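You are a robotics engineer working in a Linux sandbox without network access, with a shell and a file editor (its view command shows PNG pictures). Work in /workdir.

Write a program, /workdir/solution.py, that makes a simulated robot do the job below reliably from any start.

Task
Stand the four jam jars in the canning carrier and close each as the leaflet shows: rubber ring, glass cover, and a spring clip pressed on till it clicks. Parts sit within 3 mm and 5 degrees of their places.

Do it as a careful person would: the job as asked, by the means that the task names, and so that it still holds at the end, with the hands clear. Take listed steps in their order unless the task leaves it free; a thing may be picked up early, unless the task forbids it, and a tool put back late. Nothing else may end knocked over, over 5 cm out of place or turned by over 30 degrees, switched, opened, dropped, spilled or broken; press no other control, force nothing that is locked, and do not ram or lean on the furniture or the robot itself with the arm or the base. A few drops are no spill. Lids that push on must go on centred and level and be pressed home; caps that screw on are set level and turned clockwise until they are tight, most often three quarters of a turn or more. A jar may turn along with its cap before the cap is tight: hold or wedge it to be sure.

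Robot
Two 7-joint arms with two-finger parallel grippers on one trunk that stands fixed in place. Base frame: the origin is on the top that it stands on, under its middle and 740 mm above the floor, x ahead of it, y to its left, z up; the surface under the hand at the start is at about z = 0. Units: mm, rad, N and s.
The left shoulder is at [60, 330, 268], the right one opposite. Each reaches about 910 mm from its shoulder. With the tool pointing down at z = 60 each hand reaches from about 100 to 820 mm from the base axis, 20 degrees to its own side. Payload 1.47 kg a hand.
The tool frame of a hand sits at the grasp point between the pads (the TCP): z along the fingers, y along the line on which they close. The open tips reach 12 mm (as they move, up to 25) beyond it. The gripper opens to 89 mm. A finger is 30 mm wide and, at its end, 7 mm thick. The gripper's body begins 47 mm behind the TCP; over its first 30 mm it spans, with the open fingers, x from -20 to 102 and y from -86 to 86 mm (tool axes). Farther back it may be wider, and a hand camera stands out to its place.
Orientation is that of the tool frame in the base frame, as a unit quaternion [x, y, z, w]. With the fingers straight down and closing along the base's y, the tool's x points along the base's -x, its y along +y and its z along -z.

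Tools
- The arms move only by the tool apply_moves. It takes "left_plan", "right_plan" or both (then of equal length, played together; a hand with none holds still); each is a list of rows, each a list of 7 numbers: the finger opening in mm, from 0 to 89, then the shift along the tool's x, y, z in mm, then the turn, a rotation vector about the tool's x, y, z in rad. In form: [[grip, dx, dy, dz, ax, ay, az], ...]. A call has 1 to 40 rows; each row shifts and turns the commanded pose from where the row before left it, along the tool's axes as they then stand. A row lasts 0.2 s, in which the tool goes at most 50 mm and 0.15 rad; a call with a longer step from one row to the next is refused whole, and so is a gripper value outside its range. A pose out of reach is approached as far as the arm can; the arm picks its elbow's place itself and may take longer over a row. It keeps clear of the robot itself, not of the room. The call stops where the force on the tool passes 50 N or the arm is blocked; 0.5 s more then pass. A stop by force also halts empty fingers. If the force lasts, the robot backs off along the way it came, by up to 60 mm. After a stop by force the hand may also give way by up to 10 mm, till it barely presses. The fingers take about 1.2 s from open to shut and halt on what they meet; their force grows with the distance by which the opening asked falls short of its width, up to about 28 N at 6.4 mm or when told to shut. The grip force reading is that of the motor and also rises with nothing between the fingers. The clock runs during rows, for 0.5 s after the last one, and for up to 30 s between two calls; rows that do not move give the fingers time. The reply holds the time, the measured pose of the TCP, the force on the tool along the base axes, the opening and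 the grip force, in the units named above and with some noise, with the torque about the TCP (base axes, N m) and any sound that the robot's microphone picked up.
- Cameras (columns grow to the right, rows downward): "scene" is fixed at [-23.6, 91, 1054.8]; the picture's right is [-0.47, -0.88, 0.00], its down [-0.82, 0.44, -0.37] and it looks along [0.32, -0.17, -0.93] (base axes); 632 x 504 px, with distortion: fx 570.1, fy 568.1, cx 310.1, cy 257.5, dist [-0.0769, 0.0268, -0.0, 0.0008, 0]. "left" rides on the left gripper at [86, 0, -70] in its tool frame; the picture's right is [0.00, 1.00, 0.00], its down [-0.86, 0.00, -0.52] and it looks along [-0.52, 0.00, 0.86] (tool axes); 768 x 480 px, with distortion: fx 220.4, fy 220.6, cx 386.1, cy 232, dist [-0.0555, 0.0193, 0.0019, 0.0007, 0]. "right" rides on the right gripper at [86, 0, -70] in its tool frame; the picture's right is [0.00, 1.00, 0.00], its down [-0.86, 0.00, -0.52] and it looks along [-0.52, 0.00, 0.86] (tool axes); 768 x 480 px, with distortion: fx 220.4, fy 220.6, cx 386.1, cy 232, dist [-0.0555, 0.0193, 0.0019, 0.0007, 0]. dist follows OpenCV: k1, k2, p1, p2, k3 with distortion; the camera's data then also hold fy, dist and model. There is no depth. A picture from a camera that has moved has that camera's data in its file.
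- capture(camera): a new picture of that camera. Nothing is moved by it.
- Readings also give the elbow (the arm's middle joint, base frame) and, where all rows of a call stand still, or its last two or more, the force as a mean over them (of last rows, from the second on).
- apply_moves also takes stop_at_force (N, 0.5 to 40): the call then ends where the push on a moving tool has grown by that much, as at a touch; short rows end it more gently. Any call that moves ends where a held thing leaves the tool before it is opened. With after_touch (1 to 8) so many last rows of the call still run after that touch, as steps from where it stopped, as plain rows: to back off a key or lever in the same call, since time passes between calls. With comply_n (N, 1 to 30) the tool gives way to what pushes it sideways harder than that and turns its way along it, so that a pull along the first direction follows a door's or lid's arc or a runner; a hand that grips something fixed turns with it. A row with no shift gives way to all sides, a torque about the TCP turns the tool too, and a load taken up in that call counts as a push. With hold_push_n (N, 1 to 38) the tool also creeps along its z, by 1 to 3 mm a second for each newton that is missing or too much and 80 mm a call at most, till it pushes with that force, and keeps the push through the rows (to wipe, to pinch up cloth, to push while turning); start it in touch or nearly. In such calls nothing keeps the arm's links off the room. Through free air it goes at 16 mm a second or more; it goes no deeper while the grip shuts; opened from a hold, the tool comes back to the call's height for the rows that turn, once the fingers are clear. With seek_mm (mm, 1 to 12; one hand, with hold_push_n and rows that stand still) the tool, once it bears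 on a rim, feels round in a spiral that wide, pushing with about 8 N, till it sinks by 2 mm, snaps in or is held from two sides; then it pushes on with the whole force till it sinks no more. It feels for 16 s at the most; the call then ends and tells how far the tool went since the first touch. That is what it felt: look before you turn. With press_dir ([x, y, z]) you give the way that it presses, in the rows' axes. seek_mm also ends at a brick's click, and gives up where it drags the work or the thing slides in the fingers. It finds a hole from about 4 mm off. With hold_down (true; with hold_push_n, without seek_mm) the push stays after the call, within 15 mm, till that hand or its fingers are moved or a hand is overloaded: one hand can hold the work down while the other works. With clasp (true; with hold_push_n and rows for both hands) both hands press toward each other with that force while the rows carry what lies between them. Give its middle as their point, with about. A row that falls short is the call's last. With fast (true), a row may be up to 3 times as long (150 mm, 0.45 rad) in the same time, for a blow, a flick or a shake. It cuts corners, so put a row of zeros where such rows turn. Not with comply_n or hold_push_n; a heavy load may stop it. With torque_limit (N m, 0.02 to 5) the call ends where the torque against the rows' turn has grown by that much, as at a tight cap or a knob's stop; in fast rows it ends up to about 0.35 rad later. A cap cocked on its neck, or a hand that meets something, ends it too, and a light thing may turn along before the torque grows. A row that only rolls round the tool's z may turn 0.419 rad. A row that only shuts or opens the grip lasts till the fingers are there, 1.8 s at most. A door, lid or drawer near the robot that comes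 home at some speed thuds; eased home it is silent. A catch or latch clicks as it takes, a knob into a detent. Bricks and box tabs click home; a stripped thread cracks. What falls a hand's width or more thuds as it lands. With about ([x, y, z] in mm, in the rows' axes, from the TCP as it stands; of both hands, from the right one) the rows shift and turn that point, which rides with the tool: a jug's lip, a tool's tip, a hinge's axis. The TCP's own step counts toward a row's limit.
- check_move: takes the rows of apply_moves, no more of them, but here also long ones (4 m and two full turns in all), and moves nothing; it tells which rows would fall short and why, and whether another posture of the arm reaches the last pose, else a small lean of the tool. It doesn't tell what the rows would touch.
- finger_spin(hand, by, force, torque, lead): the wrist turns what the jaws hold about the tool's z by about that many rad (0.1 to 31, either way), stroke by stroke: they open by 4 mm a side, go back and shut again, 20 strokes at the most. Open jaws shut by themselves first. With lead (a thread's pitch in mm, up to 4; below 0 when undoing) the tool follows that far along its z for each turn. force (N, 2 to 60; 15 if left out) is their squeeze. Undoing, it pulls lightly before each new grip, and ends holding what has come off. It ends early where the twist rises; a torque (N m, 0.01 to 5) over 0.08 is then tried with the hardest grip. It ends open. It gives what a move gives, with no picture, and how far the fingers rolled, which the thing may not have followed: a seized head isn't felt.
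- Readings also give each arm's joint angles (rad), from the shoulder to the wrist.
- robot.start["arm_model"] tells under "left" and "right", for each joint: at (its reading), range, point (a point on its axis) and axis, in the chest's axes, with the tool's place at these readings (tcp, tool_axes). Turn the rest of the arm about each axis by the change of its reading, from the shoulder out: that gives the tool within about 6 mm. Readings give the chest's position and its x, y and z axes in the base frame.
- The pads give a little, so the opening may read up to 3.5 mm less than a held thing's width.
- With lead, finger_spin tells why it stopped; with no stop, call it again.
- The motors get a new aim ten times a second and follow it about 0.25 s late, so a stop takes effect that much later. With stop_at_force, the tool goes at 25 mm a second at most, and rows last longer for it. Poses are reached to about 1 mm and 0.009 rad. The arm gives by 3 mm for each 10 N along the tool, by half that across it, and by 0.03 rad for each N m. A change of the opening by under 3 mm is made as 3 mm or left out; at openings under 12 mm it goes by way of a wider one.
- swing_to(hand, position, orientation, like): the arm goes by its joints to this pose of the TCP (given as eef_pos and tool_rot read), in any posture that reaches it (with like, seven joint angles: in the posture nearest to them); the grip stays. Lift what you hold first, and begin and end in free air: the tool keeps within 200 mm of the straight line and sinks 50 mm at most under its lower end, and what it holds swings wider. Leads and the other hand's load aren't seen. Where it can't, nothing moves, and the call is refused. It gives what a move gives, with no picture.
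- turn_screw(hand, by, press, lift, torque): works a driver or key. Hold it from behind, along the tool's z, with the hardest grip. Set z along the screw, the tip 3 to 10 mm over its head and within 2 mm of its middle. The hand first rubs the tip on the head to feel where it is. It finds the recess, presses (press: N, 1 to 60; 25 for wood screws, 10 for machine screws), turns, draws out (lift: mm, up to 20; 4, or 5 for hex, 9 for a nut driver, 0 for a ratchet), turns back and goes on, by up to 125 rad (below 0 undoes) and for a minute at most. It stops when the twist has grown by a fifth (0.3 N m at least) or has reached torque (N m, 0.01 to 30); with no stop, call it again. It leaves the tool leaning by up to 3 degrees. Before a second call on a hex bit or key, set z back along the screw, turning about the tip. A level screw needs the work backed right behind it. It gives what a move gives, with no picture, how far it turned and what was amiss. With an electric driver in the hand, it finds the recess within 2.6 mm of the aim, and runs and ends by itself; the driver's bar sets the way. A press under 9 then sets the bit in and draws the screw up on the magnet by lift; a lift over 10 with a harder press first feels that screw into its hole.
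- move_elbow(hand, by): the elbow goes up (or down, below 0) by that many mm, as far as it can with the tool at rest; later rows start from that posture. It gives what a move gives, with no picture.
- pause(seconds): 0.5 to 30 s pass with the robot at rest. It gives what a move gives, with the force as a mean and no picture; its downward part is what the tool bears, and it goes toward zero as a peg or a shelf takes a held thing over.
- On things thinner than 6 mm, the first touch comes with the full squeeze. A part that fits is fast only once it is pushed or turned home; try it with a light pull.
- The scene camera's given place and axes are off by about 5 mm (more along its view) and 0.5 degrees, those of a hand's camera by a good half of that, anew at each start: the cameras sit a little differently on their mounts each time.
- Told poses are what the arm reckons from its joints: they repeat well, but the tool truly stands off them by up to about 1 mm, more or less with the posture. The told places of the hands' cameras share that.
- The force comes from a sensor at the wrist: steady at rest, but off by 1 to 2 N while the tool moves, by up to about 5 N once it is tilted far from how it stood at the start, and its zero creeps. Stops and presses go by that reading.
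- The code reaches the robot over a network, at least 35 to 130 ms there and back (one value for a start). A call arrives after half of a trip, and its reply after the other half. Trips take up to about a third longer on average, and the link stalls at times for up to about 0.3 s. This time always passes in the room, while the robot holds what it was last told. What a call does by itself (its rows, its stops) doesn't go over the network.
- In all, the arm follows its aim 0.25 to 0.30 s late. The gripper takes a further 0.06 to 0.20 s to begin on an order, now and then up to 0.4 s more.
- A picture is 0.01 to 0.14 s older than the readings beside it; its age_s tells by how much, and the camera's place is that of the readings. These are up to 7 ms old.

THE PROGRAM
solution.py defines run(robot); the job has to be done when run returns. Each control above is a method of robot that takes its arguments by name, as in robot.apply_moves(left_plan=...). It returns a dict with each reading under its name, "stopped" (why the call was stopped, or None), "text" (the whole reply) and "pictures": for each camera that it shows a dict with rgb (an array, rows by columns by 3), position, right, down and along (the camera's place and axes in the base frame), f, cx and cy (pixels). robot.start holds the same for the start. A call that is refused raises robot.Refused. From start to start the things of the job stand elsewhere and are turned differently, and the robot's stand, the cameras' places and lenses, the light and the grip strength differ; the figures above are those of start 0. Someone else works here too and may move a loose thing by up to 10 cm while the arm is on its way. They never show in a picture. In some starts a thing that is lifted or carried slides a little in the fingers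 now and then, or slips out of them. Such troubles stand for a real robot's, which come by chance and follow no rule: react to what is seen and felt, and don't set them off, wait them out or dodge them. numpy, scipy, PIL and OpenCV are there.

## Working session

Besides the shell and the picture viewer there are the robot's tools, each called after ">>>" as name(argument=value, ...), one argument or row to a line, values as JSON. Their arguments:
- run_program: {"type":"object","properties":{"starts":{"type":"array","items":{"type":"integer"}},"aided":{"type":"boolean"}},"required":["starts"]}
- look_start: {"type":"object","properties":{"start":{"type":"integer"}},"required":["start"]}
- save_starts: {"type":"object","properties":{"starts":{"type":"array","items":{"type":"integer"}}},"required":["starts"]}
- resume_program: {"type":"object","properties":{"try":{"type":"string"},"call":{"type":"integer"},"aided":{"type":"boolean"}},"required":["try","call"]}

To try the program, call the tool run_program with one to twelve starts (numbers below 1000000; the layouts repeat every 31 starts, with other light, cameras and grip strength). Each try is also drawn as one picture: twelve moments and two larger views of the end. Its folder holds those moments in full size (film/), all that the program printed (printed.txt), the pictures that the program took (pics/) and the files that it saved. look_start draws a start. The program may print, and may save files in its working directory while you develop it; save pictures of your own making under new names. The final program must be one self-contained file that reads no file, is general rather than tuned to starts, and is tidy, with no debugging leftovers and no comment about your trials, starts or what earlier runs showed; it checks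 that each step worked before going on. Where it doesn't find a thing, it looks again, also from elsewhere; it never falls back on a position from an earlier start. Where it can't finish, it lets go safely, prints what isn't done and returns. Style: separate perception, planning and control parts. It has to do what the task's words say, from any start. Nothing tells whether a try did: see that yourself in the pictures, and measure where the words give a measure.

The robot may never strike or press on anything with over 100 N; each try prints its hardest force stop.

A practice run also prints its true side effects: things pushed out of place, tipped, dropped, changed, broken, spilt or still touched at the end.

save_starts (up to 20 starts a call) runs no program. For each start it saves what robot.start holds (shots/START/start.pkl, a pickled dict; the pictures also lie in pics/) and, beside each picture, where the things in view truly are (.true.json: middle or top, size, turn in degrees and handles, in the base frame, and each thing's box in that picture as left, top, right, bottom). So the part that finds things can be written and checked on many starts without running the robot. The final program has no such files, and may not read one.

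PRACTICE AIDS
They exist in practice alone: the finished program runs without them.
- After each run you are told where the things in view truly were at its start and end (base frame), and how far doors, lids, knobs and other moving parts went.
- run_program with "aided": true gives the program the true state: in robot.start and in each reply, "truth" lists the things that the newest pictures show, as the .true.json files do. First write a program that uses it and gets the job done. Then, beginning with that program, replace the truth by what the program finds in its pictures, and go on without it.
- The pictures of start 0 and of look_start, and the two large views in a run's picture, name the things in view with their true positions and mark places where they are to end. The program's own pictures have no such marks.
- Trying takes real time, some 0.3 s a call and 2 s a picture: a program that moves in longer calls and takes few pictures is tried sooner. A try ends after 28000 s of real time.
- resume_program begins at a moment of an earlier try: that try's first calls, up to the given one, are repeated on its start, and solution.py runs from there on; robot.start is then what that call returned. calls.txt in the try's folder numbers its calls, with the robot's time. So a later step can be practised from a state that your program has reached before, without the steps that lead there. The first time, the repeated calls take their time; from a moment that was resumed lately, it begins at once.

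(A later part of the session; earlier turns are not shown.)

```bash
cd /workdir && cat src/e_planning.py
```

```text
# ======================================================================================
# Planning
# ======================================================================================

TRANSIT_MARGIN = 15


class World:
    """What is known to stand on the bench, and how far a ball is from it."""

    def __init__(self):
        self.room = None
        self.carrier = None
        self.rack = []
        self.loose = []
        self.stacks = [[] for _ in POCKETS]
        self.on_bench = []  # spots that are known to lie on the bench
        self.tab_turn = 90

    def missing(self, kind):
        """How many places in the carrier still lack a part of this kind."""
        return sum(len(stack) <= STEPS.index(kind) for stack in self.stacks)

    def unseen(self, kind):
        """How many parts of this kind are neither in the carrier nor known to lie on the bench."""
        return self.missing(kind) - sum(part.kind.name == kind.name for part in self.loose)

    def remoteness(self, spots):
        """How far spots lie outside the part of the bench on which things have been seen."""
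        sides = ConvexHull(self.on_bench).equations
        return np.maximum(0, (spots @ sides[:, :2].T + sides[:, 2]).max(-1))

    def after(self, step):
        """The world as it will be when the steps up to this one are done, without the loose parts."""
        later = copy.copy(self)
        later.loose, later.stacks = [], [[] for _ in POCKETS]
        for kind, stack in itertools.product(STEPS[:STEPS.index(step) + 1], later.stacks):
            stack.append(later.seat(stack, kind))
        return later

    def seat(self, stack, kind):
        """The place of a part: clips run from handle to handle, and all tabs point to one side of that."""
        pocket = self.carrier.pose @ shift(*POCKETS[[own is stack for own in self.stacks].index(True)])
        spot = (stack[-1].pose if stack else pocket)[:2, 3]
        if kind is not RING:  # a ring has to follow its jar; other parts do not let the play of those under them add up
            spot = (spot + pocket[:2, 3]) / 2
        return Thing(kind, shift(*spot, kind.seat) @ spin(heading(pocket) + self.tab_turn), stack=stack)

    def open_places(self, kind):
        return [self.seat(stack, kind) for stack in self.stacks if len(stack) == STEPS.index(kind)]

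    def work_for(self, kind):
        """The parts of this kind that are to be moved next, and the places that they may go to."""
        parts = [part for part in self.loose if part.kind.name == kind.name]
        for part in parts:
            if part.stack is not None:
                return [part], [self.seat(part.stack, kind)]
        seats = self.open_places(kind)
        # A ring whose tab points at the next jar goes on before that jar's own ring is in the fingers' way.
        inward = [seat for seat in seats if apart(seat.pose @ shift(-42), self.carrier.pose) < 60]
        return parts, inward if kind is RING and inward else seats

    def load(self):
        """Balls that wrap what stands in the carrier."""
        return np.vstack([NO_BALLS] + [placed_balls(part.pose, part.kind.bulk) for part in sum(self.stacks, [])])

    def move_carrier(self, pose):
        for part in sum(self.stacks, []):
            part.pose = pose @ inv(self.carrier.pose) @ part.pose
        self.carrier.pose = pose

    def things(self):
        return [self.carrier] * (self.carrier is not None) + self.rack + self.loose + sum(self.stacks, [])

    def posts(self, without=()):
        posts = [np.zeros((0, 4))]
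        for thing in self.things():
            if thing not in without:
                own = np.array(thing.kind.posts, float)
                placed = carry(thing.pose, own[:, [0, 1, 3]])
                posts.append(np.c_[placed[:, :2], own[:, 2], placed[:, 2]])
        return np.vstack(posts)

    def gaps(self, balls, without=()):
        """For each set of balls, its least distance from the things and the room."""
        gaps = np.full(balls.shape[:2], np.inf) if self.room is None else self.room.gaps(balls) - 5
        low = balls[..., 2] - balls[..., 3] < 150
        posts, near = self.posts(without), balls[low]
        if len(posts) and len(near):
            beside = np.hypot(near[:, :1] - posts[:, 0], near[:, 1:2] - posts[:, 1]) - posts[:, 2]
            above = near[:, 2:3] - posts[:, 3]
            distance = np.where((beside > 0) & (above > 0), np.hypot(beside, above), np.maximum(beside, above))
            gaps[low] = np.minimum(gaps[low], distance.min(1) - near[:, 3])
        return gaps.min(1)


def load_balls(kind, hold):
    """The balls of a held part, if any, in the tool's frame."""
    return NO_BALLS if kind is None else placed_balls(inv(hold), kind.bulk)


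@dataclass
class Visit:
    """The hand stops over a thing or a place and goes straight down to it."""
    target: Thing
    pose: np.ndarray  # the part's pose, turned as the hand needs it
    hover: np.ndarray
    posture: np.ndarray
    cost: float


@dataclass
class Move:
    hand: str
    grip: Grip
    pick: Visit
    place: Visit
    cost: float


def cheapest(options):
    return min((option for option in options if option is not None), key=lambda option: option.cost, default=None)


def shortest_path(nodes, is_free):
    """The numbers of the nodes on the shortest way from the first to the second, or None."""
    queue, done = [(0.0, 0.0, [0])], set()
    while queue:
        _, length, path = heapq.heappop(queue)
        if path[-1] in done or (len(path) > 1 and not is_free(*path[-2:])):
            continue
        if path[-1] == 1:
            return path
        done.add(path[-1])
        lengths = length + 0.3 + np.linalg.norm(nodes - nodes[path[-1]], axis=1)
        for node in set(range(len(nodes))) - done:
            heapq.heappush(queue, (lengths[node] + np.linalg.norm(nodes[node] - nodes[1]), lengths[node], path + [node]))
    return None


class Planner:
    """Chooses hands, grips and ways. One arm works at a time while the other is parked."""

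    def __init__(self, start, world):
        self.world = world
        self.chains = {hand: Chain(start, hand) for hand in HANDS}
        self.keep_out = np.vstack([chain.keep_out() for chain in self.chains.values()])
        self.shunned = []
        self.working = None
        self.parking, self.resting = {}, {}
        for hand, chain in self.chains.items():
            # Turned inward, a parked arm takes its shoulder's motor out of the other hand's way.
            inward = -55 * np.sign(chain.shoulder[1])
            pose = shift(*chain.shoulder[:2], 590) @ spin(inward) @ shift(220) @ spin(-inward) @ DOWNWARD
            self.parking[hand] = pose, chain.solve(pose[None])[0][0]
            self.rest(hand, np.array(start[f"{hand}_joint angles"]))
            world.on_bench.append(chain.shoulder[:2])
        world.room = Fence(np.vstack(list(self.resting.values())))

    def rest(self, hand, posture):
        """Notes how an arm stands while the other one works."""
        chain = self.chains[hand]
        tool, points, axes = chain.forward(posture[None])
        self.resting[hand] = np.vstack([chain.link_balls(points, axes)[0], chain.column_balls(),
                                        placed_balls(tool[0], hand_balls(80))])

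    def robot_balls(self, hand, posture, tool, opening):
        """The balls of the whole robot while this hand works."""
        chain = self.chains[hand]
        return np.vstack([chain.link_balls(*chain.forward(posture[None])[1:])[0], chain.column_balls(),
                          placed_balls(tool, hand_balls(opening)), self.resting[other(hand)], POLE])

    def leeway(self, hand, postures, opening):
        """For each posture, how much nearer to the columns the arm would let itself come; it reckons with a slim hand."""
        chain = self.chains[hand]
        tool, points, axes = chain.forward(postures)
        return np.minimum(ball_gaps(placed_balls(tool, hand_balls(opening) * [1, 1, 1, 0.6]), self.keep_out),
                          ball_gaps(chain.link_balls(points, axes)[:, 7:], chain.column_balls()) - 17)

    def gaps(self, hand, postures, opening, load=NO_BALLS, without=(), on_bench=False):
        """For each posture, the least distance of arm, hand and load from anything else."""
        chain, balls = self.chains[hand], np.vstack([hand_balls(opening), load])
        tool, points, axes = chain.forward(postures)
        own, links = placed_balls(tool, balls), chain.link_balls(points, axes)
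        body = np.concatenate([own, links], 1)
        over_bench = own[..., 2] - own[..., 3] + np.where(on_bench & (balls[:, 3] < 10), TRANSIT_MARGIN, 0)
        return np.min([self.world.gaps(body, without), over_bench.min(1), self.leeway(hand, postures, opening),
                       ball_gaps(body, np.vstack([POLE, self.resting[other(hand)]])) - 5,
                       ball_gaps(own, chain.column_balls()), ball_gaps(own, links[:, :4])], 0)

    def shun(self, hand, pose):
        """Rules out a pose that has not worked out, and those near it."""
        self.shunned.append((hand, pose))

    def effort(self, hand, poses, postures, gaps, opening):
        effort = (np.abs(postures) @ [0, 0, 1.5, 0, 0.5, 0, 0.3] + 4 * np.maximum(0, 1 - postures[:, 3])
                  + 3 * np.maximum(0, np.abs(postures[:, 6]) - 2.6)
                  + np.maximum(0, 25 - gaps) / 8 + np.maximum(0, 4 - gaps)
                  + np.maximum(0, 28 - self.leeway(hand, postures, opening)) / 3)
        for pose in (pose for shunning, pose in self.shunned if shunning == hand):
            unlike = np.abs(poses - pose)
            effort[(unlike[:, :3, :3].max((1, 2)) < 0.2) & (unlike[:, :3, 3].max(1) < 25)] = np.inf
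        return effort

    def viewpoint(self, hand, poses, opening):
        """One of the poses that the hand can go to, the earlier the better, and its posture; or None."""
        postures, good = self.chains[hand].solve(poses)
        gaps = self.gaps(hand, postures, opening)
        effort = np.where(good & (gaps > TRANSIT_MARGIN), self.effort(hand, poses, postures, gaps, opening), np.inf)
        best = (effort + np.arange(len(poses))).argmin()
        return (poses[best], postures[best]) if np.isfinite(effort[best]) else None

    def vantages(self, hand, spot, height, turn):
        """Poses for a look at a spot from near by; the turn counts from the way that the arm points."""
        shoulder = self.chains[hand].shoulder[:2]
        distance, bearing = np.linalg.norm(spot - shoulder), np.degrees(np.arctan2(*(spot - shoulder)[::-1]))
        return np.array([shift(*shoulder, height) @ spin(bearing) @ shift(out) @ spin(turn + more) @ shift(-45) @ DOWNWARD
                         for more in (0, -0.3 * turn) for out in
                         np.clip(distance, 330, 640) - np.sign(distance - 400) * np.array([0, 50, 100, 150])])

    def hand_for(self, spot):
        """The hand that can best have a look at a spot."""
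        return min(HANDS, key=lambda hand: abs(np.linalg.norm(spot - self.chains[hand].shoulder[:2]) - 430)
                   + 100 * (hand != self.working))

    def is_free(self, part):
        """Whether a loose part could really stand where one seems to be."""
        ball = np.array([[[*part.middle, part.pose[2, 3] + 8, 1]]])
        body = np.vstack([POLE] + [chain.column_balls() for chain in self.chains.values()])
        reach = min(np.linalg.norm(part.middle - chain.shoulder[:2]) for chain in self.chains.values())
        return reach < 860 and self.world.gaps(ball)[0] > 3 and ball_gaps(ball, body)[0] > 20

    def visits(self, hand, targets, grip, hold):
        """For each target, the best way for this hand to get there with this grip, or None."""
        visits = [None] * len(targets)
        for index, target in enumerate(targets):
            kind, chain = target.kind, self.chains[hand]
            poses = np.array([target.pose @ spin(turn) for turn in kind.turns])
            contacts = poses @ hold
            hovers = shift(z=kind.hover) @ contacts
            wrists = contacts[:, :3, 3] - WRIST_BEHIND * contacts[:, :3, 2]
            near = ((np.linalg.norm(wrists - chain.shoulder, axis=1) < 730)
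                    & (carry(contacts, grip.corners)[..., 2].min(1) > -0.5))
            if not near.any():
                continue
            low, good = chain.solve(contacts)
            good &= near
            if not good.any():
                continue
            poses, hovers, low = poses[good], hovers[good], low[good]
            high, good = chain.solve(hovers, low)
            without = [target] + [part for part in self.world.things() if part.stack is not None
                                  and apart(part.pose, target.pose) < 20]
            low_gaps = np.min([self.gaps(hand, postures, opening, without=without, on_bench=True) for postures, opening
                               in ((low, grip.width), (low, grip.opening), ((low + high) / 2, grip.opening))], 0)
            high_gaps = self.gaps(hand, high, grip.opening, load_balls(kind, hold), without)
            good &= (low_gaps > -1) & (high_gaps > 3) & (np.abs(high - low).max(1) < 1.2)
            effort = np.where(good, self.effort(hand, hovers, high, np.minimum(low_gaps, high_gaps), grip.opening), np.inf)
            best = effort.argmin()
            if np.isfinite(effort[best]):
                visits[index] = Visit(target, poses[best], hovers[best], high[best], effort[best] + target.cost)
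        return visits

    def moves(self, things, places, righting=False):
        """For each thing, the best move that takes it to one of the places, or None."""
        best = [None] * len(things)
        if not things or not places:
            return best
        for grip in (RIGHTING_GRIPS if righting else GRIPS)[things[0].kind]:
            for hand in HANDS if grip.final or places[0].stack is None else ():
                wanted = [index for index, move in enumerate(best) if move is None or move.cost > grip.cost + 2]
                picks = self.visits(hand, [things[index] for index in wanted], grip, grip.hold)
                if not any(picks):
                    continue
                place = cheapest(self.visits(hand, places, grip, grip.let_go @ grip.hold))
                for index, pick in zip(wanted, picks):
                    if pick and place:
                        cost = grip.cost + pick.cost + place.cost + (hand != self.working)
                        best[index] = cheapest([best[index], Move(hand, grip, pick, place, cost)])
        return best

    def free_spots(self, count=12):
        """Bare places on the bench, spread over the part that the arms reach best."""
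        spots = np.array([(x, y) for x in range(160, 680, 15) for y in range(-660, 661, 15)], float)
        balls = np.c_[spots, np.zeros((len(spots), 2))][:, None]
        room = np.minimum(self.world.gaps(balls), 100 - 3 * self.world.remoteness(spots))
        reach = [np.abs(np.hypot(*(spots - chain.shoulder[:2]).T) - 450) for chain in self.chains.values()]
        merit = np.where(room > 55, room - 0.25 * np.min(reach, 0) - 0.05 * np.max(reach, 0), -np.inf)
        chosen = []
        while len(chosen) < count and np.isfinite(merit.max()):
            chosen.append(spots[merit.argmax()])
            merit[np.hypot(*(spots - chosen[-1]).T) < 90] = -np.inf
        return chosen

    def bench_places(self, kind):
        turns = (0,) if kind.turns == ANY_TURN else range(0, 360 // len(kind.turns), 30)
        return [Thing(kind, shift(*spot) @ spin(turn)) for spot in self.free_spots() for turn in turns]

    def stopovers(self, kind, places, righting=False):
        """Places on the bench from which a part could be taken on to one of the given places."""
        stops = self.bench_places(kind)
        onward = self.moves(stops, places, righting)
        return [replace(stop, cost=move.cost) for stop, move in zip(stops, onward) if move]

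    def way_back(self, move):
        """Where to put down the part of a move that cannot be finished: where it was, unless that was in the carrier."""
        part = move.pick.target
        places = [] if part.stack is None else self.bench_places(part.kind)
        return cheapest(self.visits(move.hand, places, move.grip, move.grip.hold)) or replace(move.pick, pose=part.pose)

    def next_move(self, things, places):
        """The next move that brings one of the things to one of the places, or nearer to it."""
        def those(kind):
            return [thing for thing in things if thing.kind is kind]

        kind, righting = places[0].kind, False
        move = cheapest(self.moves(those(kind), places))
        while things and not move:
            places = self.stopovers(kind, places, righting)
            move = (cheapest(self.moves(those(kind), places))
                    or cheapest(self.moves(those(RIGHTED_FROM.get(kind)), places, righting=True)))
            things = [thing for thing in things if thing.kind is not kind]
            kind, righting = RIGHTED_FROM.get(kind), True
        return move

    def early_move(self):
        """A move that takes a part out into the open before the filled carrier stands in the hands' way; or None."""
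        for step, part in itertools.product(STEPS[1:], self.world.loose):
            if part.kind.name == step.name:
                later = copy.copy(self)
                later.world = self.world.after(step)
                if not any(later.visits(hand, [part], grip, grip.hold)[0] for grip in GRIPS[part.kind] for hand in HANDS):
                    move = cheapest(self.moves([part], self.bench_places(part.kind)))
                    if move:
                        return move
        return None

    def pinches(self, part):
        """The grips on a part that lies any way round in which the fingers touch nothing else, the best first."""
        found = []
        ways = [(spin(side) @ pitch(turn) @ shift(across, 0, depth), abs(across) / 6 + (10 - depth) / 2) for side in (0, 180)
                for turn in range(0, 360, 15) for across in (0, -10, 10) for depth in (6, 10)]
        for width, frames in PINCHES[part.kind].items():
            opening = max(width + 10, 16)
            holds = np.array([frame @ way @ shift(z=-tip_reach(width)) for frame in frames for way, _ in ways])
            tools = part.pose @ holds
            x, y, z = np.moveaxis(carry(inv(holds), WIRES[part.kind]), -1, 0)
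            in_the_way = (np.abs(x) < FINGER_HALF_WIDTH + 2) & (np.abs(y) > width / 2 + 2) & (z < tip_reach(width) + 2)
            for index in np.flatnonzero((tools[:, 2, 2] < -0.5) & ~in_the_way.any(1)):
                balls = placed_balls(np.array([tools[index] @ shift(z=-back) for back in (0, 12, 24, 36)]), hand_balls(opening))
                room = min(self.world.gaps(balls).min(), (balls[..., 2] - balls[..., 3]).min())
                if room > 0:
                    cost = ways[index % len(ways)][1] + max(0, 6 - room) + 6 * (1 + tools[index, 2, 2]) + 2 * (width < 6)
                    found.append(Grip(holds[index], width, opening, cost))
        return sorted(found, key=lambda grip: grip.cost)

    def rescue(self, part):
        """A move that takes a part that lies any way round to the open bench, where it is let go at a slant; or None."""
        lifted = replace(part, kind=replace(part.kind, turns=(0,), hover=max(50, 140 - part.pose[2, 3])))
        places = self.bench_places(part.kind)
        for grip in self.pinches(part)[:150]:
            for hand in sorted(HANDS, key=lambda hand: hand != self.working):
                pick = self.visits(hand, [lifted], grip, grip.hold)[0]
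                place = pick and cheapest(visit for slant in (-30, 30) for visit in self.visits(
                    hand, places, grip, shift(z=55) @ DOWNWARD @ roll(slant * (grip.width < 50))))
                if place:
                    return Move(hand, grip, pick, place, grip.cost)
        return None

    def choose_tab_turn(self):
        """Either side of the carrier will do for the tabs; takes the one that the hands reach best."""
        def effort(turn):
            self.world.tab_turn = turn
            seats = [self.world.seat(stack, RING) for stack in self.world.stacks]
            moves = [cheapest(self.moves(rings, [seat])) for seat in seats]
            visits = [cheapest(self.visits(hand, [seat], grip, grip.hold)[0] for hand in HANDS for grip in GRIPS[RING]
                               if grip.final)
                      for seat in seats]
            return sum(move.cost if move else 25 + visit.cost if visit else 200 for move, visit in zip(moves, visits))

        rings = [thing for thing in self.world.loose if thing.kind is RING]
        self.world.tab_turn = min((90, 270), key=effort)

    def vias(self, hand, start, goal, upright):
        """Two lots of postures that a way may lead through: over its ends, and scattered along it."""
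        chain = self.chains[hand]
        ends = chain.forward(np.array([start, goal]))[0]
        outward = ends[:, :2, 3] - chain.shoulder[:2]
        inward = outward * (380 / np.linalg.norm(outward, axis=1, keepdims=True) - 1)
        over = [(shift(*(share * way), rise) @ pose, posture) for pose, posture, way in zip(ends, (start, goal), inward)
                for share in (0, 0.5, 1) for rise in (0, 35, 80, 150, 250) if share or rise]
        yield chain.solve(*map(np.array, zip(*over)))
        seeds, dice = np.linspace(start, goal, 60), np.random.default_rng(0)
        poses = chain.forward(seeds)[0]
        poses[:, :2, 3] += dice.normal(0, 70, (len(seeds), 2))
        poses[:, 2, 3] = ends[:, 2, 3].min() + dice.uniform(0, 220, len(seeds))
        if upright is not None:
            poses[:, :3, :3] = Rotation.from_rotvec(np.cross(poses[:, :3, :3] @ upright, (0, 0, 1))).as_matrix() @ poses[:, :3, :3]
        yield chain.solve(poses, seeds)

    def route(self, hand, start, goal, opening, kind=None, hold=None):
        """Postures from the start to the goal between which the arm can swing freely, or None. A jar stays upright."""
        chain, nodes = self.chains[hand], np.array([start, goal])
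        gaps = functools.partial(self.gaps, hand, opening=opening, load=load_balls(kind, hold))
        upright = hold[2, :3] if kind is JAR else None
        ends, end_gaps = chain.forward(nodes)[0], gaps(nodes)

        @functools.cache
        def is_free(first, second):
            a, b = nodes[first], nodes[second]
            postures = np.linspace(a, b, int(np.max(np.abs(b - a) / [.04, .04, .05, .05, .06, .06, .15])) + 3)
            tool = chain.forward(postures)[0]
            from_ends = np.linalg.norm(tool[:, None, :3, 3] - ends[:, :3, 3], axis=2)
            needed = np.minimum(TRANSIT_MARGIN, (end_gaps - 1 + 0.1 * from_ends).min(1))
            return ((upright is None or (tool[:, 2, :3] @ upright > 0.93).all())
                    and all((gaps(postures[part]) >= needed[part]).all() for part in (slice(2, None, 6), slice(None))))

        for postures, good in self.vias(hand, start, goal, upright):
            nodes = np.vstack([nodes, postures[good & (gaps(postures) > TRANSIT_MARGIN)]])
            path = shortest_path(nodes * [1, 1, 1, 1, 0.5, 0.5, 0.3], is_free)
            if path:
                return nodes[path]
        return None

    def can_carry(self, move):
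        """Whether there is a way from the one end of a move to the other; if not, both are shunned."""
        pick, place, grip = move.pick, move.place, move.grip
        if self.route(move.hand, pick.posture, place.posture, grip.width, pick.target.kind, grip.hold) is not None:
            return True
        self.shun(move.hand, pick.hover)
        self.shun(move.hand, place.hover)
        return False
```

```bash
cd /workdir && cat dev/hooks.py dev/live.py; cat ov lg; cat dev/sub.py; cat dev/score.py
```

```text
# ---- development hooks ----
import os, pickle, time, sys, json, builtins, traceback
_log=open('log.txt','w'); _t0=time.time(); _REC=[]; TRUTH={}
def log(*a):
    _log.write(' '.join(str(np.round(x,2).tolist()) if isinstance(x,(np.ndarray,float,np.floating)) else str(x) for x in a)+'\n'); _log.flush()
class Spy:
    "records the calls and keeps the truth"
    def __init__(s,r): s.r=r; s.start=r.start; s.Refused=r.Refused; s.n=0; s.state=r.start; s.tag=''; s.truth=r.start.get('truth')
    def __getattr__(s,name):
        f=getattr(s.r,name)
        def g(**k):
            s.n+=1
            try: L=f(**k)
            except s.Refused as e: log(s.n,name,'REFUSED',e,k); raise
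            if name=='capture':
                s.truth=L.get('truth'); _REC.append(dict(n=s.n,cam=k['camera'],tag=s.tag,truth=s.truth,state={a:b for a,b in s.state.items() if a not in('pictures','arm_model','truth','text')}))
                pickle.dump(_REC,open('rec.pkl','wb')); log(s.n,'capture',k['camera'],s.tag)
            elif 't' in L:
                s.state=L; h=k.get('hand') or ('left' if 'left_plan' in k else 'right')
                x=''
                if name=='swing_to': x=f"dq {np.abs(np.array(L[h+'_joint angles'])-k['like']).max():.2f} q {L[h+'_joint angles']}"
                log(s.n,name[:5],h[0],L[h+'_eef_pos'],'F',L[h+'_contact_force'],'w',L[h+'_grip_width'],L[h+'_gripper_force'],'t',L['t'],round(time.time()-_t0),x,('STOP '+L['stopped'][:120]) if L['stopped'] else '',L.get('heard',''))
            return L
        return g
def from_truth(t):
    x,y,z=t['centre']; n=t['name']; a=t['yaw']; z0=t['foot_top_z'][0]
    if 'carrier' in n: return Thing(CARRIER,shift(x,y)@spin(a))
    if 'jar' in n: return Thing(JAR,shift(x,y,z0))
    if 'cover' in n: return Thing(COVER,shift(x,y,z0))
    if 'sealing' in n: return Thing(RING,shift(x,y,z0)@spin(a+90)@shift(4))
    if 'clip' in n: return Thing(LYING_CLIP,shift(x,y,0)@spin(a+90)@shift(18.5))
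class HullRoom:
    def __init__(s,things,m=200):
        pts=np.array([t.pose[:2,3] for t in things]+[(60,330),(60,-330),(-200,330),(-200,-330)],np.float32)
        from scipy.spatial import ConvexHull
        s.m=m; s.eq=ConvexHull(pts).equations; s.rings=np.array([t.pose[:2,3] for t in things if t.kind is RING])
    def gaps(s,b): return s.m-(b[...,:2]@s.eq[:,:2].T+s.eq[:,2]).max(-1)-b[...,3]
    def bare_around(s,p): return np.minimum(40-(p@s.eq[:,:2].T+s.eq[:,2]).max(-1), np.abs(p[:,None]-s.rings).max(-1).min(1)-42)
def start_number(): return int(os.getcwd().split('start')[-1])
def shots_truth(i):
    out={}
    for c in ('scene','left','right'):
        for t in json.load(open(f'/workdir/shots/{i%31}/pics/000_{c}.true.json'))['things']: out[(t['name'],tuple(t['centre']))]=t
    return list(out.values())
def note(*a): pass
def lean(pose): return np.degrees(np.arccos(np.clip(pose[..., 2, 2], -1, 1)))
_run=run; SPY=None; _NOTES=[]; _KN=('JAR','RING','COVER','CLIP','LYING_CLIP','CARRIER','UPTURNED_COVER','UPTURNED_CLIP'); _QUIET=[0]
def _near(kind,pose):
    T=[t for t in SPY.truth or [] if {'ring':'sealing'}.get(kind.name,kind.name) in t['name']]
    return min(T,key=lambda t:np.linalg.norm(np.array(t['centre'])-_centre(kind,pose)),default=None)
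def _centre(kind,pose): return carry(pose,[{JAR:(0,0,37.5),RING:(-4,0,1.5),COVER:(0,0,6),UPTURNED_COVER:(0,0,6),LYING_CLIP:(-18.5,0,7),CLIP:(0,0,18.5),UPTURNED_CLIP:(0,0,18.5),CARRIER:(0,0,32.5)}[kind]])[0]
_fit=fit
def fit(views,outline,guess,leeway):
    pose,score=_fit(views,outline,guess,leeway)
    ks=[k for k in OUTLINES if OUTLINES[k] is outline or SEATED_OUTLINES[k] is outline]
    if ks and not _QUIET[0] and views:
        kind=ks[0]; what='see ' if not leeway[2] else 'tip ' if any(leeway[3:5]) else 'wide' if leeway[2]>3 else 'hand'; d=inv(guess)@pose; t=_near(kind,pose)
        e='' if t is None else 'err %s'%np.round(_centre(kind,pose)-t['centre'],1).tolist()+(' yaw %.0f'%wrap(heading(pose)-t['yaw'],90) if kind.turns!=ANY_TURN else '')+(' tilt %s'%t['tilt'] if t['tilt'] else '')
        log('   ',what,kind.name,'s',score,'d',d[:3,3].round(1),Rotation.from_matrix(d[:3,:3]).as_rotvec(degrees=True).round(1)[1:],e)
        _NOTES.append(dict(what=what,kind=[k for k in _KN if globals()[k] is kind][0],seated=outline is not OUTLINES[kind],rec=len(_REC)-1,guess=guess,pose=pose,score=score,nv=len(views),leeway=leeway,truth=t)); pickle.dump(_NOTES,open('notes.pkl','wb'))
    return pose,score
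def _wrap(cls,name):
    def deco(f):
        old=getattr(cls,name); setattr(cls,name,lambda *a,**k:f(old,*a,**k))
    return deco
@_wrap(Job,'find_loose_parts')
def _(old,job,views):
    _QUIET[0]=1; r=old(job,views); _QUIET[0]=0; w=job.world
    log('STOCK',r,[(t.kind.name+'S'*(t.kind is CLIP)+'U'*(t.kind is UPTURNED_CLIP),*t.middle.round().astype(int).tolist(),int(t.pose[2,3]),round(heading(t.pose))) for t in w.loose],'carrier',w.carrier.pose[:2,3],heading(w.carrier.pose),'leaflet',getattr(w.room,'foot',np.eye(4))[:2,3])
    pickle.dump({h:x.camera.correction for h,x in job.arms.items()},open('cal.pkl','wb')); SPY.tag='work'; return r
@_wrap(Job,'next_move')
def _(old,job,*a):
    t=time.process_time(); m=old(job,*a)
    log('MOVE',m.hand,m.pick.target.kind.name+'U'*(m.pick.target.kind in(UPTURNED_CLIP,UPTURNED_COVER)),m.pick.pose[:3,3].round(),'->','seat' if m.place.target.stack is not None else 'spot',m.place.pose[:3,3].round(),'tilt',round(180-lean(m.grip.hold)),'w',m.grip.width,'cost',m.cost,'cpu',time.process_time()-t)
    return m
@_wrap(Planner,'next_move')
def _(old,p,*a):
    m=old(p,*a)
    if not m: log('NOMOVE',[(t.kind.name,t.middle.round().tolist()) for t in a[0]])
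    return m
@_wrap(Job,'examine')
def _(old,job,arm,part,*a):
    k=lambda:[n for n in _KN if globals()[n] is part.kind][0]; was=k(),part.middle.round(); q=_QUIET[0]; _QUIET[0]=0; r=old(job,arm,part,*a); _QUIET[0]=q
    log('EXAM',*was,'->',*((k(),part.middle.round(),'z',part.pose[2,3],'lean',lean(part.pose)) if r else ['nothing'])); return r
@_wrap(Trouble,'__init__')
def _(old,e,*a): old(e,*a); log('TROUBLE',*a or ['moved'])
@_wrap(Job,'inspect')
def _(old,job,arm,place):
    n=len(place.stack); want=place.pose; old(job,arm,place); r=True
    if len(place.stack)>n: p=place.stack[-1].pose; log('PLACED',place.kind.name,(inv(want)@p)[:2,3],wrap(heading(p)-heading(want)))
    else: log('ASKEW' if r else 'ABSENT',place.kind.name)
    return r
@_wrap(Arm,'glide')
def _(old,a,goal,*b,**k):
    r=old(a,goal,*b,**k)
    if not r: log('      aim',(a.pose[:3,3]-goal[:3,3]).round(1),np.degrees(np.linalg.norm(Rotation.from_matrix((inv(goal)@a.pose)[:3,:3]).as_rotvec())))
    return r
@_wrap(Arm,'set_down')
def _(old,a,*b,**k):
    r=old(a,*b,**k); log('HIGH',a.kind.name,r); return r
@_wrap(Arm,'press')
def _(old,a):
    n=len(SPY.forces); r=old(a); log('PRESS',a.clicked,'max',max(SPY.forces[n:])); return r
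@_wrap(Arm,'_take')
def _(old,a,r):
    SPY.forces.append(r[a.hand+'_contact_force'][2]); return old(a,r)
def run(robot):
    global SPY
    SPY=Spy(robot); SPY.tag='survey'; SPY.forces=[]; pickle.dump({k:v for k,v in robot.start.items() if k!='pictures'},open('start.pkl','wb'))
    try: _run(SPY)
    except Exception: log(traceback.format_exc()); print(traceback.format_exc()[-600:])
    log('END cpu',time.process_time())
#!/usr/bin/env python3
"ov pattern : one line a run"
import sys,glob,re
for f in sorted(glob.glob('/workdir/runs/'+sys.argv[1]+'/log.txt'),key=lambda f:(f.split('_start')[0],int(f.split('start')[1].split('/')[0]))):
    out=[]; t=''
    for n,l in enumerate(open(f),1):
        w=l.split()
        if not w: continue
        m=re.search(r' t ([0-9.]+) ([0-9]+)',l); t=m.groups() if m else t
        if w[0]=='MOVE':
            tilt=w[w.index('tilt')+1]; out.append('| '+w[2][:2]+'U'*(w[2][-1]=='U')+w[1][0].upper()+(tilt if tilt!='0' else '')+('>' if 'spot' in w else ''))
        elif w[0]=='HIGH' and float(w[2])>{'clip':8}.get(w[1],1): out.append('h%.1f'%float(w[2]))
        elif w[0]=='PRESS': out.append(('P' if w[1]=='True' else 'NOCLICK')+'%.0f'%float(w[3]))
        elif w[0]=='PLACED':
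            x,y,a=map(float,re.findall(r'-?[0-9.]+',l)); d=(x*x+y*y)**.5
            out.append('ok'+('%.1f'%d if d>1.4 else '')+('a%.0f'%a if abs(a)>2 else ''))
        elif w[0] in('TROUBLE','NOMOVE','ASKEW','ABSENT','Traceback') or 'REFUSED' in w: out.append('<%d %s>'%(n,' '.join(w[w[0]=='TROUBLE':])[:44]))
        elif w[0]=='STOCK' and w[1]=='False': out.append('<%d short>'%n)
        elif w[0]=='EXAM': out.append('<%d ex %s>'%(n,''.join(w[1:w.index('->')+2]).replace('.0','').lower()))
        elif w[0]=='END': out.append('END')
    print(f.split('/')[3],t,' '.join(out).replace(' ok |','').replace('| ',''))
#!/bin/bash
# lg run from to : compact log
sed -n "$2,$3p" /workdir/runs/$1/log.txt | sed -E 's/ q \[.*\]//; s/ t [0-9.]+ [0-9]+//; s/, /,/g; s/  +/ /g; s/apply/a/; s/capture (left|right) (work|survey)/cap/; s/STOP stopped in row ([0-9]+).*/STOP\1/; s/-0\.0([],])/0\1/g; s/\.0([], ])/\1/g; s/ w ([0-9.]+) [0-9.]+/ w\1/' | awk '/^ aim/{printf " %s", $0; next} {printf "\n%s", $0} END{print ""}' | cut -c1-${4:-130}
def sub(f,a,b,n=1):
    f=f if f.startswith(('/','dev','src')) else 'src/'+f
    s=open(f).read(); assert s.count(a)>=1,(f,a); open(f,'w').write(s.replace(a,b) if n==0 else s.replace(a,b,n))
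def between(f,a,b,new):
    f=f if f.startswith(('/','dev','src')) else 'src/'+f
    s=open(f).read(); i=s.index(a); j=len(s) if b is None else s.index(b,i); open(f,'w').write(s[:i]+new+s[j:])
"score.py PAT: offsets at the last capture that shows the parts (aided runs)"
import sys,glob,pickle,numpy as np
def wrap(a,p): return (a+p/2)%p-p/2
for d in sorted(glob.glob('/workdir/runs/'+sys.argv[1])):
    try: R=pickle.load(open(d+'/rec.pkl','rb'))
    except Exception: continue
    T=R[-1]['truth'] or []
    C=[t for t in T if 'carrier' in t['name']]
    if not C: continue
    c=np.array(C[0]['centre'][:2]); a=np.radians(C[0]['yaw']); Rm=np.array([[np.cos(a),-np.sin(a)],[np.sin(a),np.cos(a)]])
    out={}
    for t in T:
        p=Rm.T@(np.array(t['centre'][:2])-c)
        if t is C[0] or np.abs(p).max()>70 or t['centre'][2]<40: continue
        q=p-42.7*np.sign(p); n=t['name'].split()[-1]
        if n=='ring': q[1]-=4.5*np.sign(q[1])
        out.setdefault(n,[]).append('%.1f'%np.hypot(*q)+('/%d'%wrap(t['yaw']-C[0]['yaw'],180) if n in('ring','clip') else '')+('t%d'%t['tilt'] if t['tilt'] else ''))
    print(d.split('/')[-1],'  '.join(k+' '+' '.join(v) for k,v in out.items()))
```

```bash
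cd /workdir && cat dev/slips.py; grep -h "TROUBLE" runs/0*/log.txt | sed -E 's/\(.*//' | sort | uniq -c | sort -rn | head -30; ls runs | sed 's/_start.*//' | sort | uniq -c | tail -20
```

```text
import re,glob,sys,numpy as np,pickle
for f in sorted(sum((glob.glob('/workdir/runs/%s/log.txt'%p) for p in sys.argv[1:]),[])):
    L=open(f).read().split('\n')
    for i,l in enumerate(L):
        if 'slipped out' in l and l.startswith('TROUBLE'):
            j=i
            while j and not L[j].startswith('MOVE'): j-=1
            rows=[m for m in (re.match(r'(\d+) (\w+) \w \[(.*?)\] F \[.*?\] w (\S+) (\S+) t (\S+)',x) for x in L[j:i]) if m]
            g=[m for m in rows if float(m[5])>12]
            if not g: print(f[14:25],'?'); continue
            p=lambda m:np.array(m[3].split(','),float); e=rows[-1]
            k=next((x for x in L[i:] if x.startswith('STOCK')),''); name=l.split()[2]
            near=sorted(((int(x),int(y),n) for n,x,y in re.findall(r"\('(%s\w*)', (-?\d+), (-?\d+)"%name,k)),key=lambda q:np.hypot(q[0]-p(e)[0],q[1]-p(e)[1]))[:1]
            print(f[14:25],name,'pick',p(g[0]).round(),'stop',p(e).round(),e[2],'calls',int(e[1])-int(g[0][1]),'dt %.1f'%(float(e[6])-float(g[0][6])),'to',L[j].split('->')[1][:28],near,k[k.find('carrier'):][:24])
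     98 TROUBLE the arm refused a swing 
     61 TROUBLE moved
     18 TROUBLE a jar is not where it was seen
     18 TROUBLE a clip slipped out of the fingers
     14 TROUBLE no ring can be brought to its place
      9 TROUBLE the fingers missed a clip
      8 TROUBLE a jar is not in its place
      6 TROUBLE the hand met something on its way down
      6 TROUBLE the arm fell short of its goal
      6 TROUBLE no clip was found that can be brought to its place
      5 TROUBLE a jar is not quite where it was seen
      5 TROUBLE a cover slipped out of the fingers
      5 TROUBLE a cover is not where it was seen
      5 TROUBLE a clip is not where it was seen
      4 TROUBLE a ring is not quite where it was seen
      3 TROUBLE the cover is not where it was seen
      3 TROUBLE a ring slipped out of the fingers
      3 TROUBLE a clip is not quite where it was seen
      3 TROUBLE Trouble a cover did not go home in its place
      2 TROUBLE a cover is not quite where it was seen
      2 TROUBLE Trouble there is no room to put a ring down
      2 TROUBLE Trouble a ring did not go home in its place
      2 TROUBLE Trouble a jar is not where it was seen
      2 TROUBLE Trouble a cover is not where it was seen
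      2 TROUBLE Trouble
      1 TROUBLE there is no free way for the arm left [-0.5, -0.87, -0.0, 19.0, -0.87, 0.5, 0.0, -131.0, 0.0, 0.0, -1.0, 169.14] [1.66, 0.05, 0.0, 2.16, 0.0, 0.93, -0.43] [14.01]
      1 TROUBLE the rings took too many moves
      1 TROUBLE the jars took too many moves
      1 TROUBLE the covers took too many moves
      1 TROUBLE the clips took too many moves
      1 006
      1 007
      1 008
      1 009
      1 010
      1 011
     10 012
      2 013
      1 014
      4 015
      2 016
      6 017
      1 018
      1 019
      3 020
      4 021
      8 022
      8 023
      8 024
      8 025
```

```bash
cd /workdir && ./ov '02[45]*' | cut -c1-700
```

```text
024_start94 ('1158.6', '2803') <91 ex clip[618,-74]->clip> <117 ex upturned_clip[118,-613]->upturned_clip> jaR jaL jaL jaL riL8 riL8 riL8 riL8 coL coL coR ok1.6 coL15 ok1.6 clR55> clL P11 clL> clL55> <1148 a clip slipped out of the fingers> clL55> clR P16 clR> clR55> <1409 750 swing_to REFUSED it found no way there; > clR P25 clR> clR55> <1605 850 swing_to REFUSED it found no way there; > clR P23 END
024_start95 ('1082.2', '2716') jaL jaL ok1.7 jaL jaL15 riL8 riL20 riL8 riL8 h5.1 coL ok1.7 coL ok1.5 coL coR ok1.6 clR55> clR P22 clR55> clR P12 clR> clR55> clR P16 clR> clR55> clR NOCLICK49 P23 END
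024_start96 ('978.2', '2308') jaL h14.8 jaL jaL jaL15 riL8 h5.8 riL20 riL8 h5.3 riL8 h6.0 coL ok1.6 coL coR ok1.8 coR15 ok2.0 clL55> clR P18 clL55> <1082 558 swing_to REFUSED it found no way there; > <1084 560 swing_to REFUSED it found no way there; > <1086 562 swing_to REFUSED it found no way there; > <1087 the arm refused a swing (it found no way the> clR55> <1116 580 swing_to REFUSED it found no way there; > clL P22 clL55> clL P18 clL15> clL55> <1457 754 swing_to REFUSED it found no way there; > clL P12 END
024_start101 ('1088.5', '2685') jaL ok1.6 jaL jaL jaL30 h8.7 h7.7 h9.9 h8.5 riL8 riL20 <588 ex ring[380,-156]->ring> <589 a ring is not quite where it was seen> riL20 riL8 <682 ex ring[298,-242]->ring> <683 a ring is not quite where it was seen> riL8 ok1.5 riL8 <779 ex ring[378,-245]->ring> <780 a ring is not quite where it was seen> riL8 coL coL coR h1.5 coR <1118 ASKEW cover> coR ok1.7 clR55> clR P25 clR55> clR P14 clL55> <1491 ex lying_clip[134,-195]->lying_clip> <1492 a clip is not quite where it was seen> clL55> clL P13 clL55> clL P23 END
024_start102 ('1206.3', '2759') <81 ex clip[244,825]->nothing> <104 ex lying_clip[297,-717]->lying_clip> jaL ok1.5 jaL jaL jaR riR8 riR20 riR8 riR32 coR ok2.1 coR coR coR15 ok1.5 clR55> clR P38 clR> clR55> clR P20 clR> clR55> clL P23 clR> clL55> clR P20 END
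024_start115 ('1407.3', '3112') <92 ex clip[609,-412]->clip> <111 ex lying_clip[211,-763]->lying_clip> <125 ex clip[582,-875]->clip> jaL jaL jaL jaL riR8 riR20 <598 ASKEW ring> riR32 <624 ex ring[213,-125]->ring> <625 a ring is not quite where it was seen> riR20 riR20 riR32 coR coR coL coR15 clR55> clR P22 clR> clR55> <1275 a clip slipped out of the fingers> <1343 ex clip[609,-411]->clip> <1357 ex clip[594,-874]->clip> clR55> clR P8 clR15> clL55> <1571 845 swing_to REFUSED it found no way there; > clL P14 <1685 NOMOVE [('clip', [578.0, -896.0])]> clR55> clL P18 END
024_start116 ('1113.8', '2630') jaL jaL <172 ex jar[404,351]->nothing> <173 a jar is not where it was seen> jaL ok1.4 jaL15 jaL30 ok2.2 riR8 riR20 riR8 riR8 coR ok1.8 coR ok2.0 coL coL15 <960 ASKEW cover> coR clR55> clL P13 clL55> clL P22 clR55> clR NOCLICK47 P14 clL> clR55> clR P18 END
024_start123 ('1145.6', '2726') jaL ok1.5 jaL jaR jaL15 riL8 riL20 riL8 <537 the arm fell short of its goal> riL20 riL30> <623 a ring slipped out of the fingers> riR8 coR coR coR coR clR55> clR P19 clR55> clR P24 clR55> clR P16 clR> <1425 a clip slipped out of the fingers> <1494 ex upturned_clip[239,139]->upturned_clip> clUL> clL55> clL P22 END
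025_start106 ('1045.2', '2689') jaL jaL jaR15 jaL30 <341 ex jar[159,387]->nothing> <342 a jar is not where it was seen> jaR15 ok1.4 riR8 h6.4 riR20 h6.2 riR8 riL8 coL coL ok1.5 coL ok1.7 coL ok1.9 clR55> clL P25 clR55> clL P12 clL55> clL P19 clL> clL55> clL P26 END
025_start107 ('1537.6', '3570') jaR h15.9 ok1.9 jaL jaL jaL riR20 h6.5 riR20 h6.4 riR8 h6.3 riR8 h6.0 h1.8 coR ok1.9 coR coR h1.1 coR <1080 ASKEW cover> coR ok1.4 clR55> clR P20 clR55> clR <1351 a clip slipped out of the fingers> <1424 ex clip[433,-553]->clip> clR <1442 a clip slipped out of the fingers> <1515 ex upturned_clip[460,-576]->upturned_clip> clR> clR55> clR P23 clR30> clR55> clR P18 clUR> clR55> clR P24 END
025_start110 ('1053.7', '2435') jaL jaL <173 ex jar[223,102]->nothing> <174 a jar is not where it was seen> jaL ok1.6 jaL ok2.1 jaR h15.8 riL8 h5.8 h4.4 h6.0 h6.1 riL8 h5.9 <684 ASKEW ring> riL20 riR8 h5.9 ok1.5 riR20 h6.2 ok1.7 coR <931 a cover slipped out of the fingers> <1018 short> <1073 short> coL ok1.5 coL ok1.8 coL ok <1260 NOMOVE []> <1350 short> <1351 NOMOVE []> <1352 no cover was found that can be brought to it> END
025_start111 ('1126.8', '2801') jaL jaL jaL <249 ex jar[449,-143]->nothing> <250 a jar is not where it was seen> jaR ok1.6 jaR riR8 oka-3 riR8 riR8 oka-2 riR20 ok1.7 coR ok1.6 coR <857 ASKEW cover> coL coL coL clR55> clL P12 clR55> clL P12 clL> clL55> <1411 739 swing_to REFUSED it found no way there; > clL P22 clR30> clL55> clR P23 END
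025_start112 ('1711.5', '3723') <94 ex upturned_clip[682,-804]->upturned_clip> <112 ex lying_clip[552,-479]->lying_clip> jaR jaL jaL jaL riR8 ok2.0 riR8 ok1.6 riR20 h5.6 riR8 h5.8 coR coR coR coR ok1.8 clR55> clR P24 clL> clR55> clL P25 clR15> clR55> clR P22 clUR30> <1542 the fingers missed a clip> <1616 ex upturned_clip[675,-803]->upturned_clip> clUR30> <1633 the fingers missed a clip> <1707 ex upturned_clip[634,-802]->upturned_clip> clUR15> <1724 the fingers missed a clip> <1798 ex upturned_clip[615,-806]->upturned_clip> clUR15> <1815 the fingers missed a clip> <1876 ex upturned_clip[560,-804]->upturned_clip> clUR> <1893 the fingers missed a clip> <1954 ex upturned_clip[559,-804]->upturned
025_start113 ('1116.8', '2698') <87 ex clip[571,-875]->clip> jaR jaL jaL jaL <358 ex jar[82,-148]->jar> <359 a jar is not quite where it was seen> jaL riR8 riR20 riR8 riR20 ok1.4 coR ok1.6 coR coR coR15 clR55> clR P17 clR55> clR P17 clR> clR55> clR P22 <1411 NOMOVE [('clip', [579.0, -899.0])]> clR55> clL P19 END
025_start114 ('905.1', '2353') jaL jaL ok1.5 jaL jaL riL20 riL20 riL8 riR8 coR coR coR coL clL55> clL P16 clL55> clL P21 clR55> clL P17 clR55> clL P10 END
025_start117 ('1341.4', '3276') jaL jaL ok1.4 jaL <252 ex jar[404,225]->nothing> <253 a jar is not where it was seen> jaL jaL riL8 riL20 riL8 riL8 h5.5 coL coL coL coR clR55> clL <1090 a clip slipped out of the fingers> clL P27 clL55> clL P13 clR> clL55> <1490 808 swing_to REFUSED it found no way there; > clL P23 clR> <1632 a clip slipped out of the fingers> clR> clL55> clL P24 END
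```

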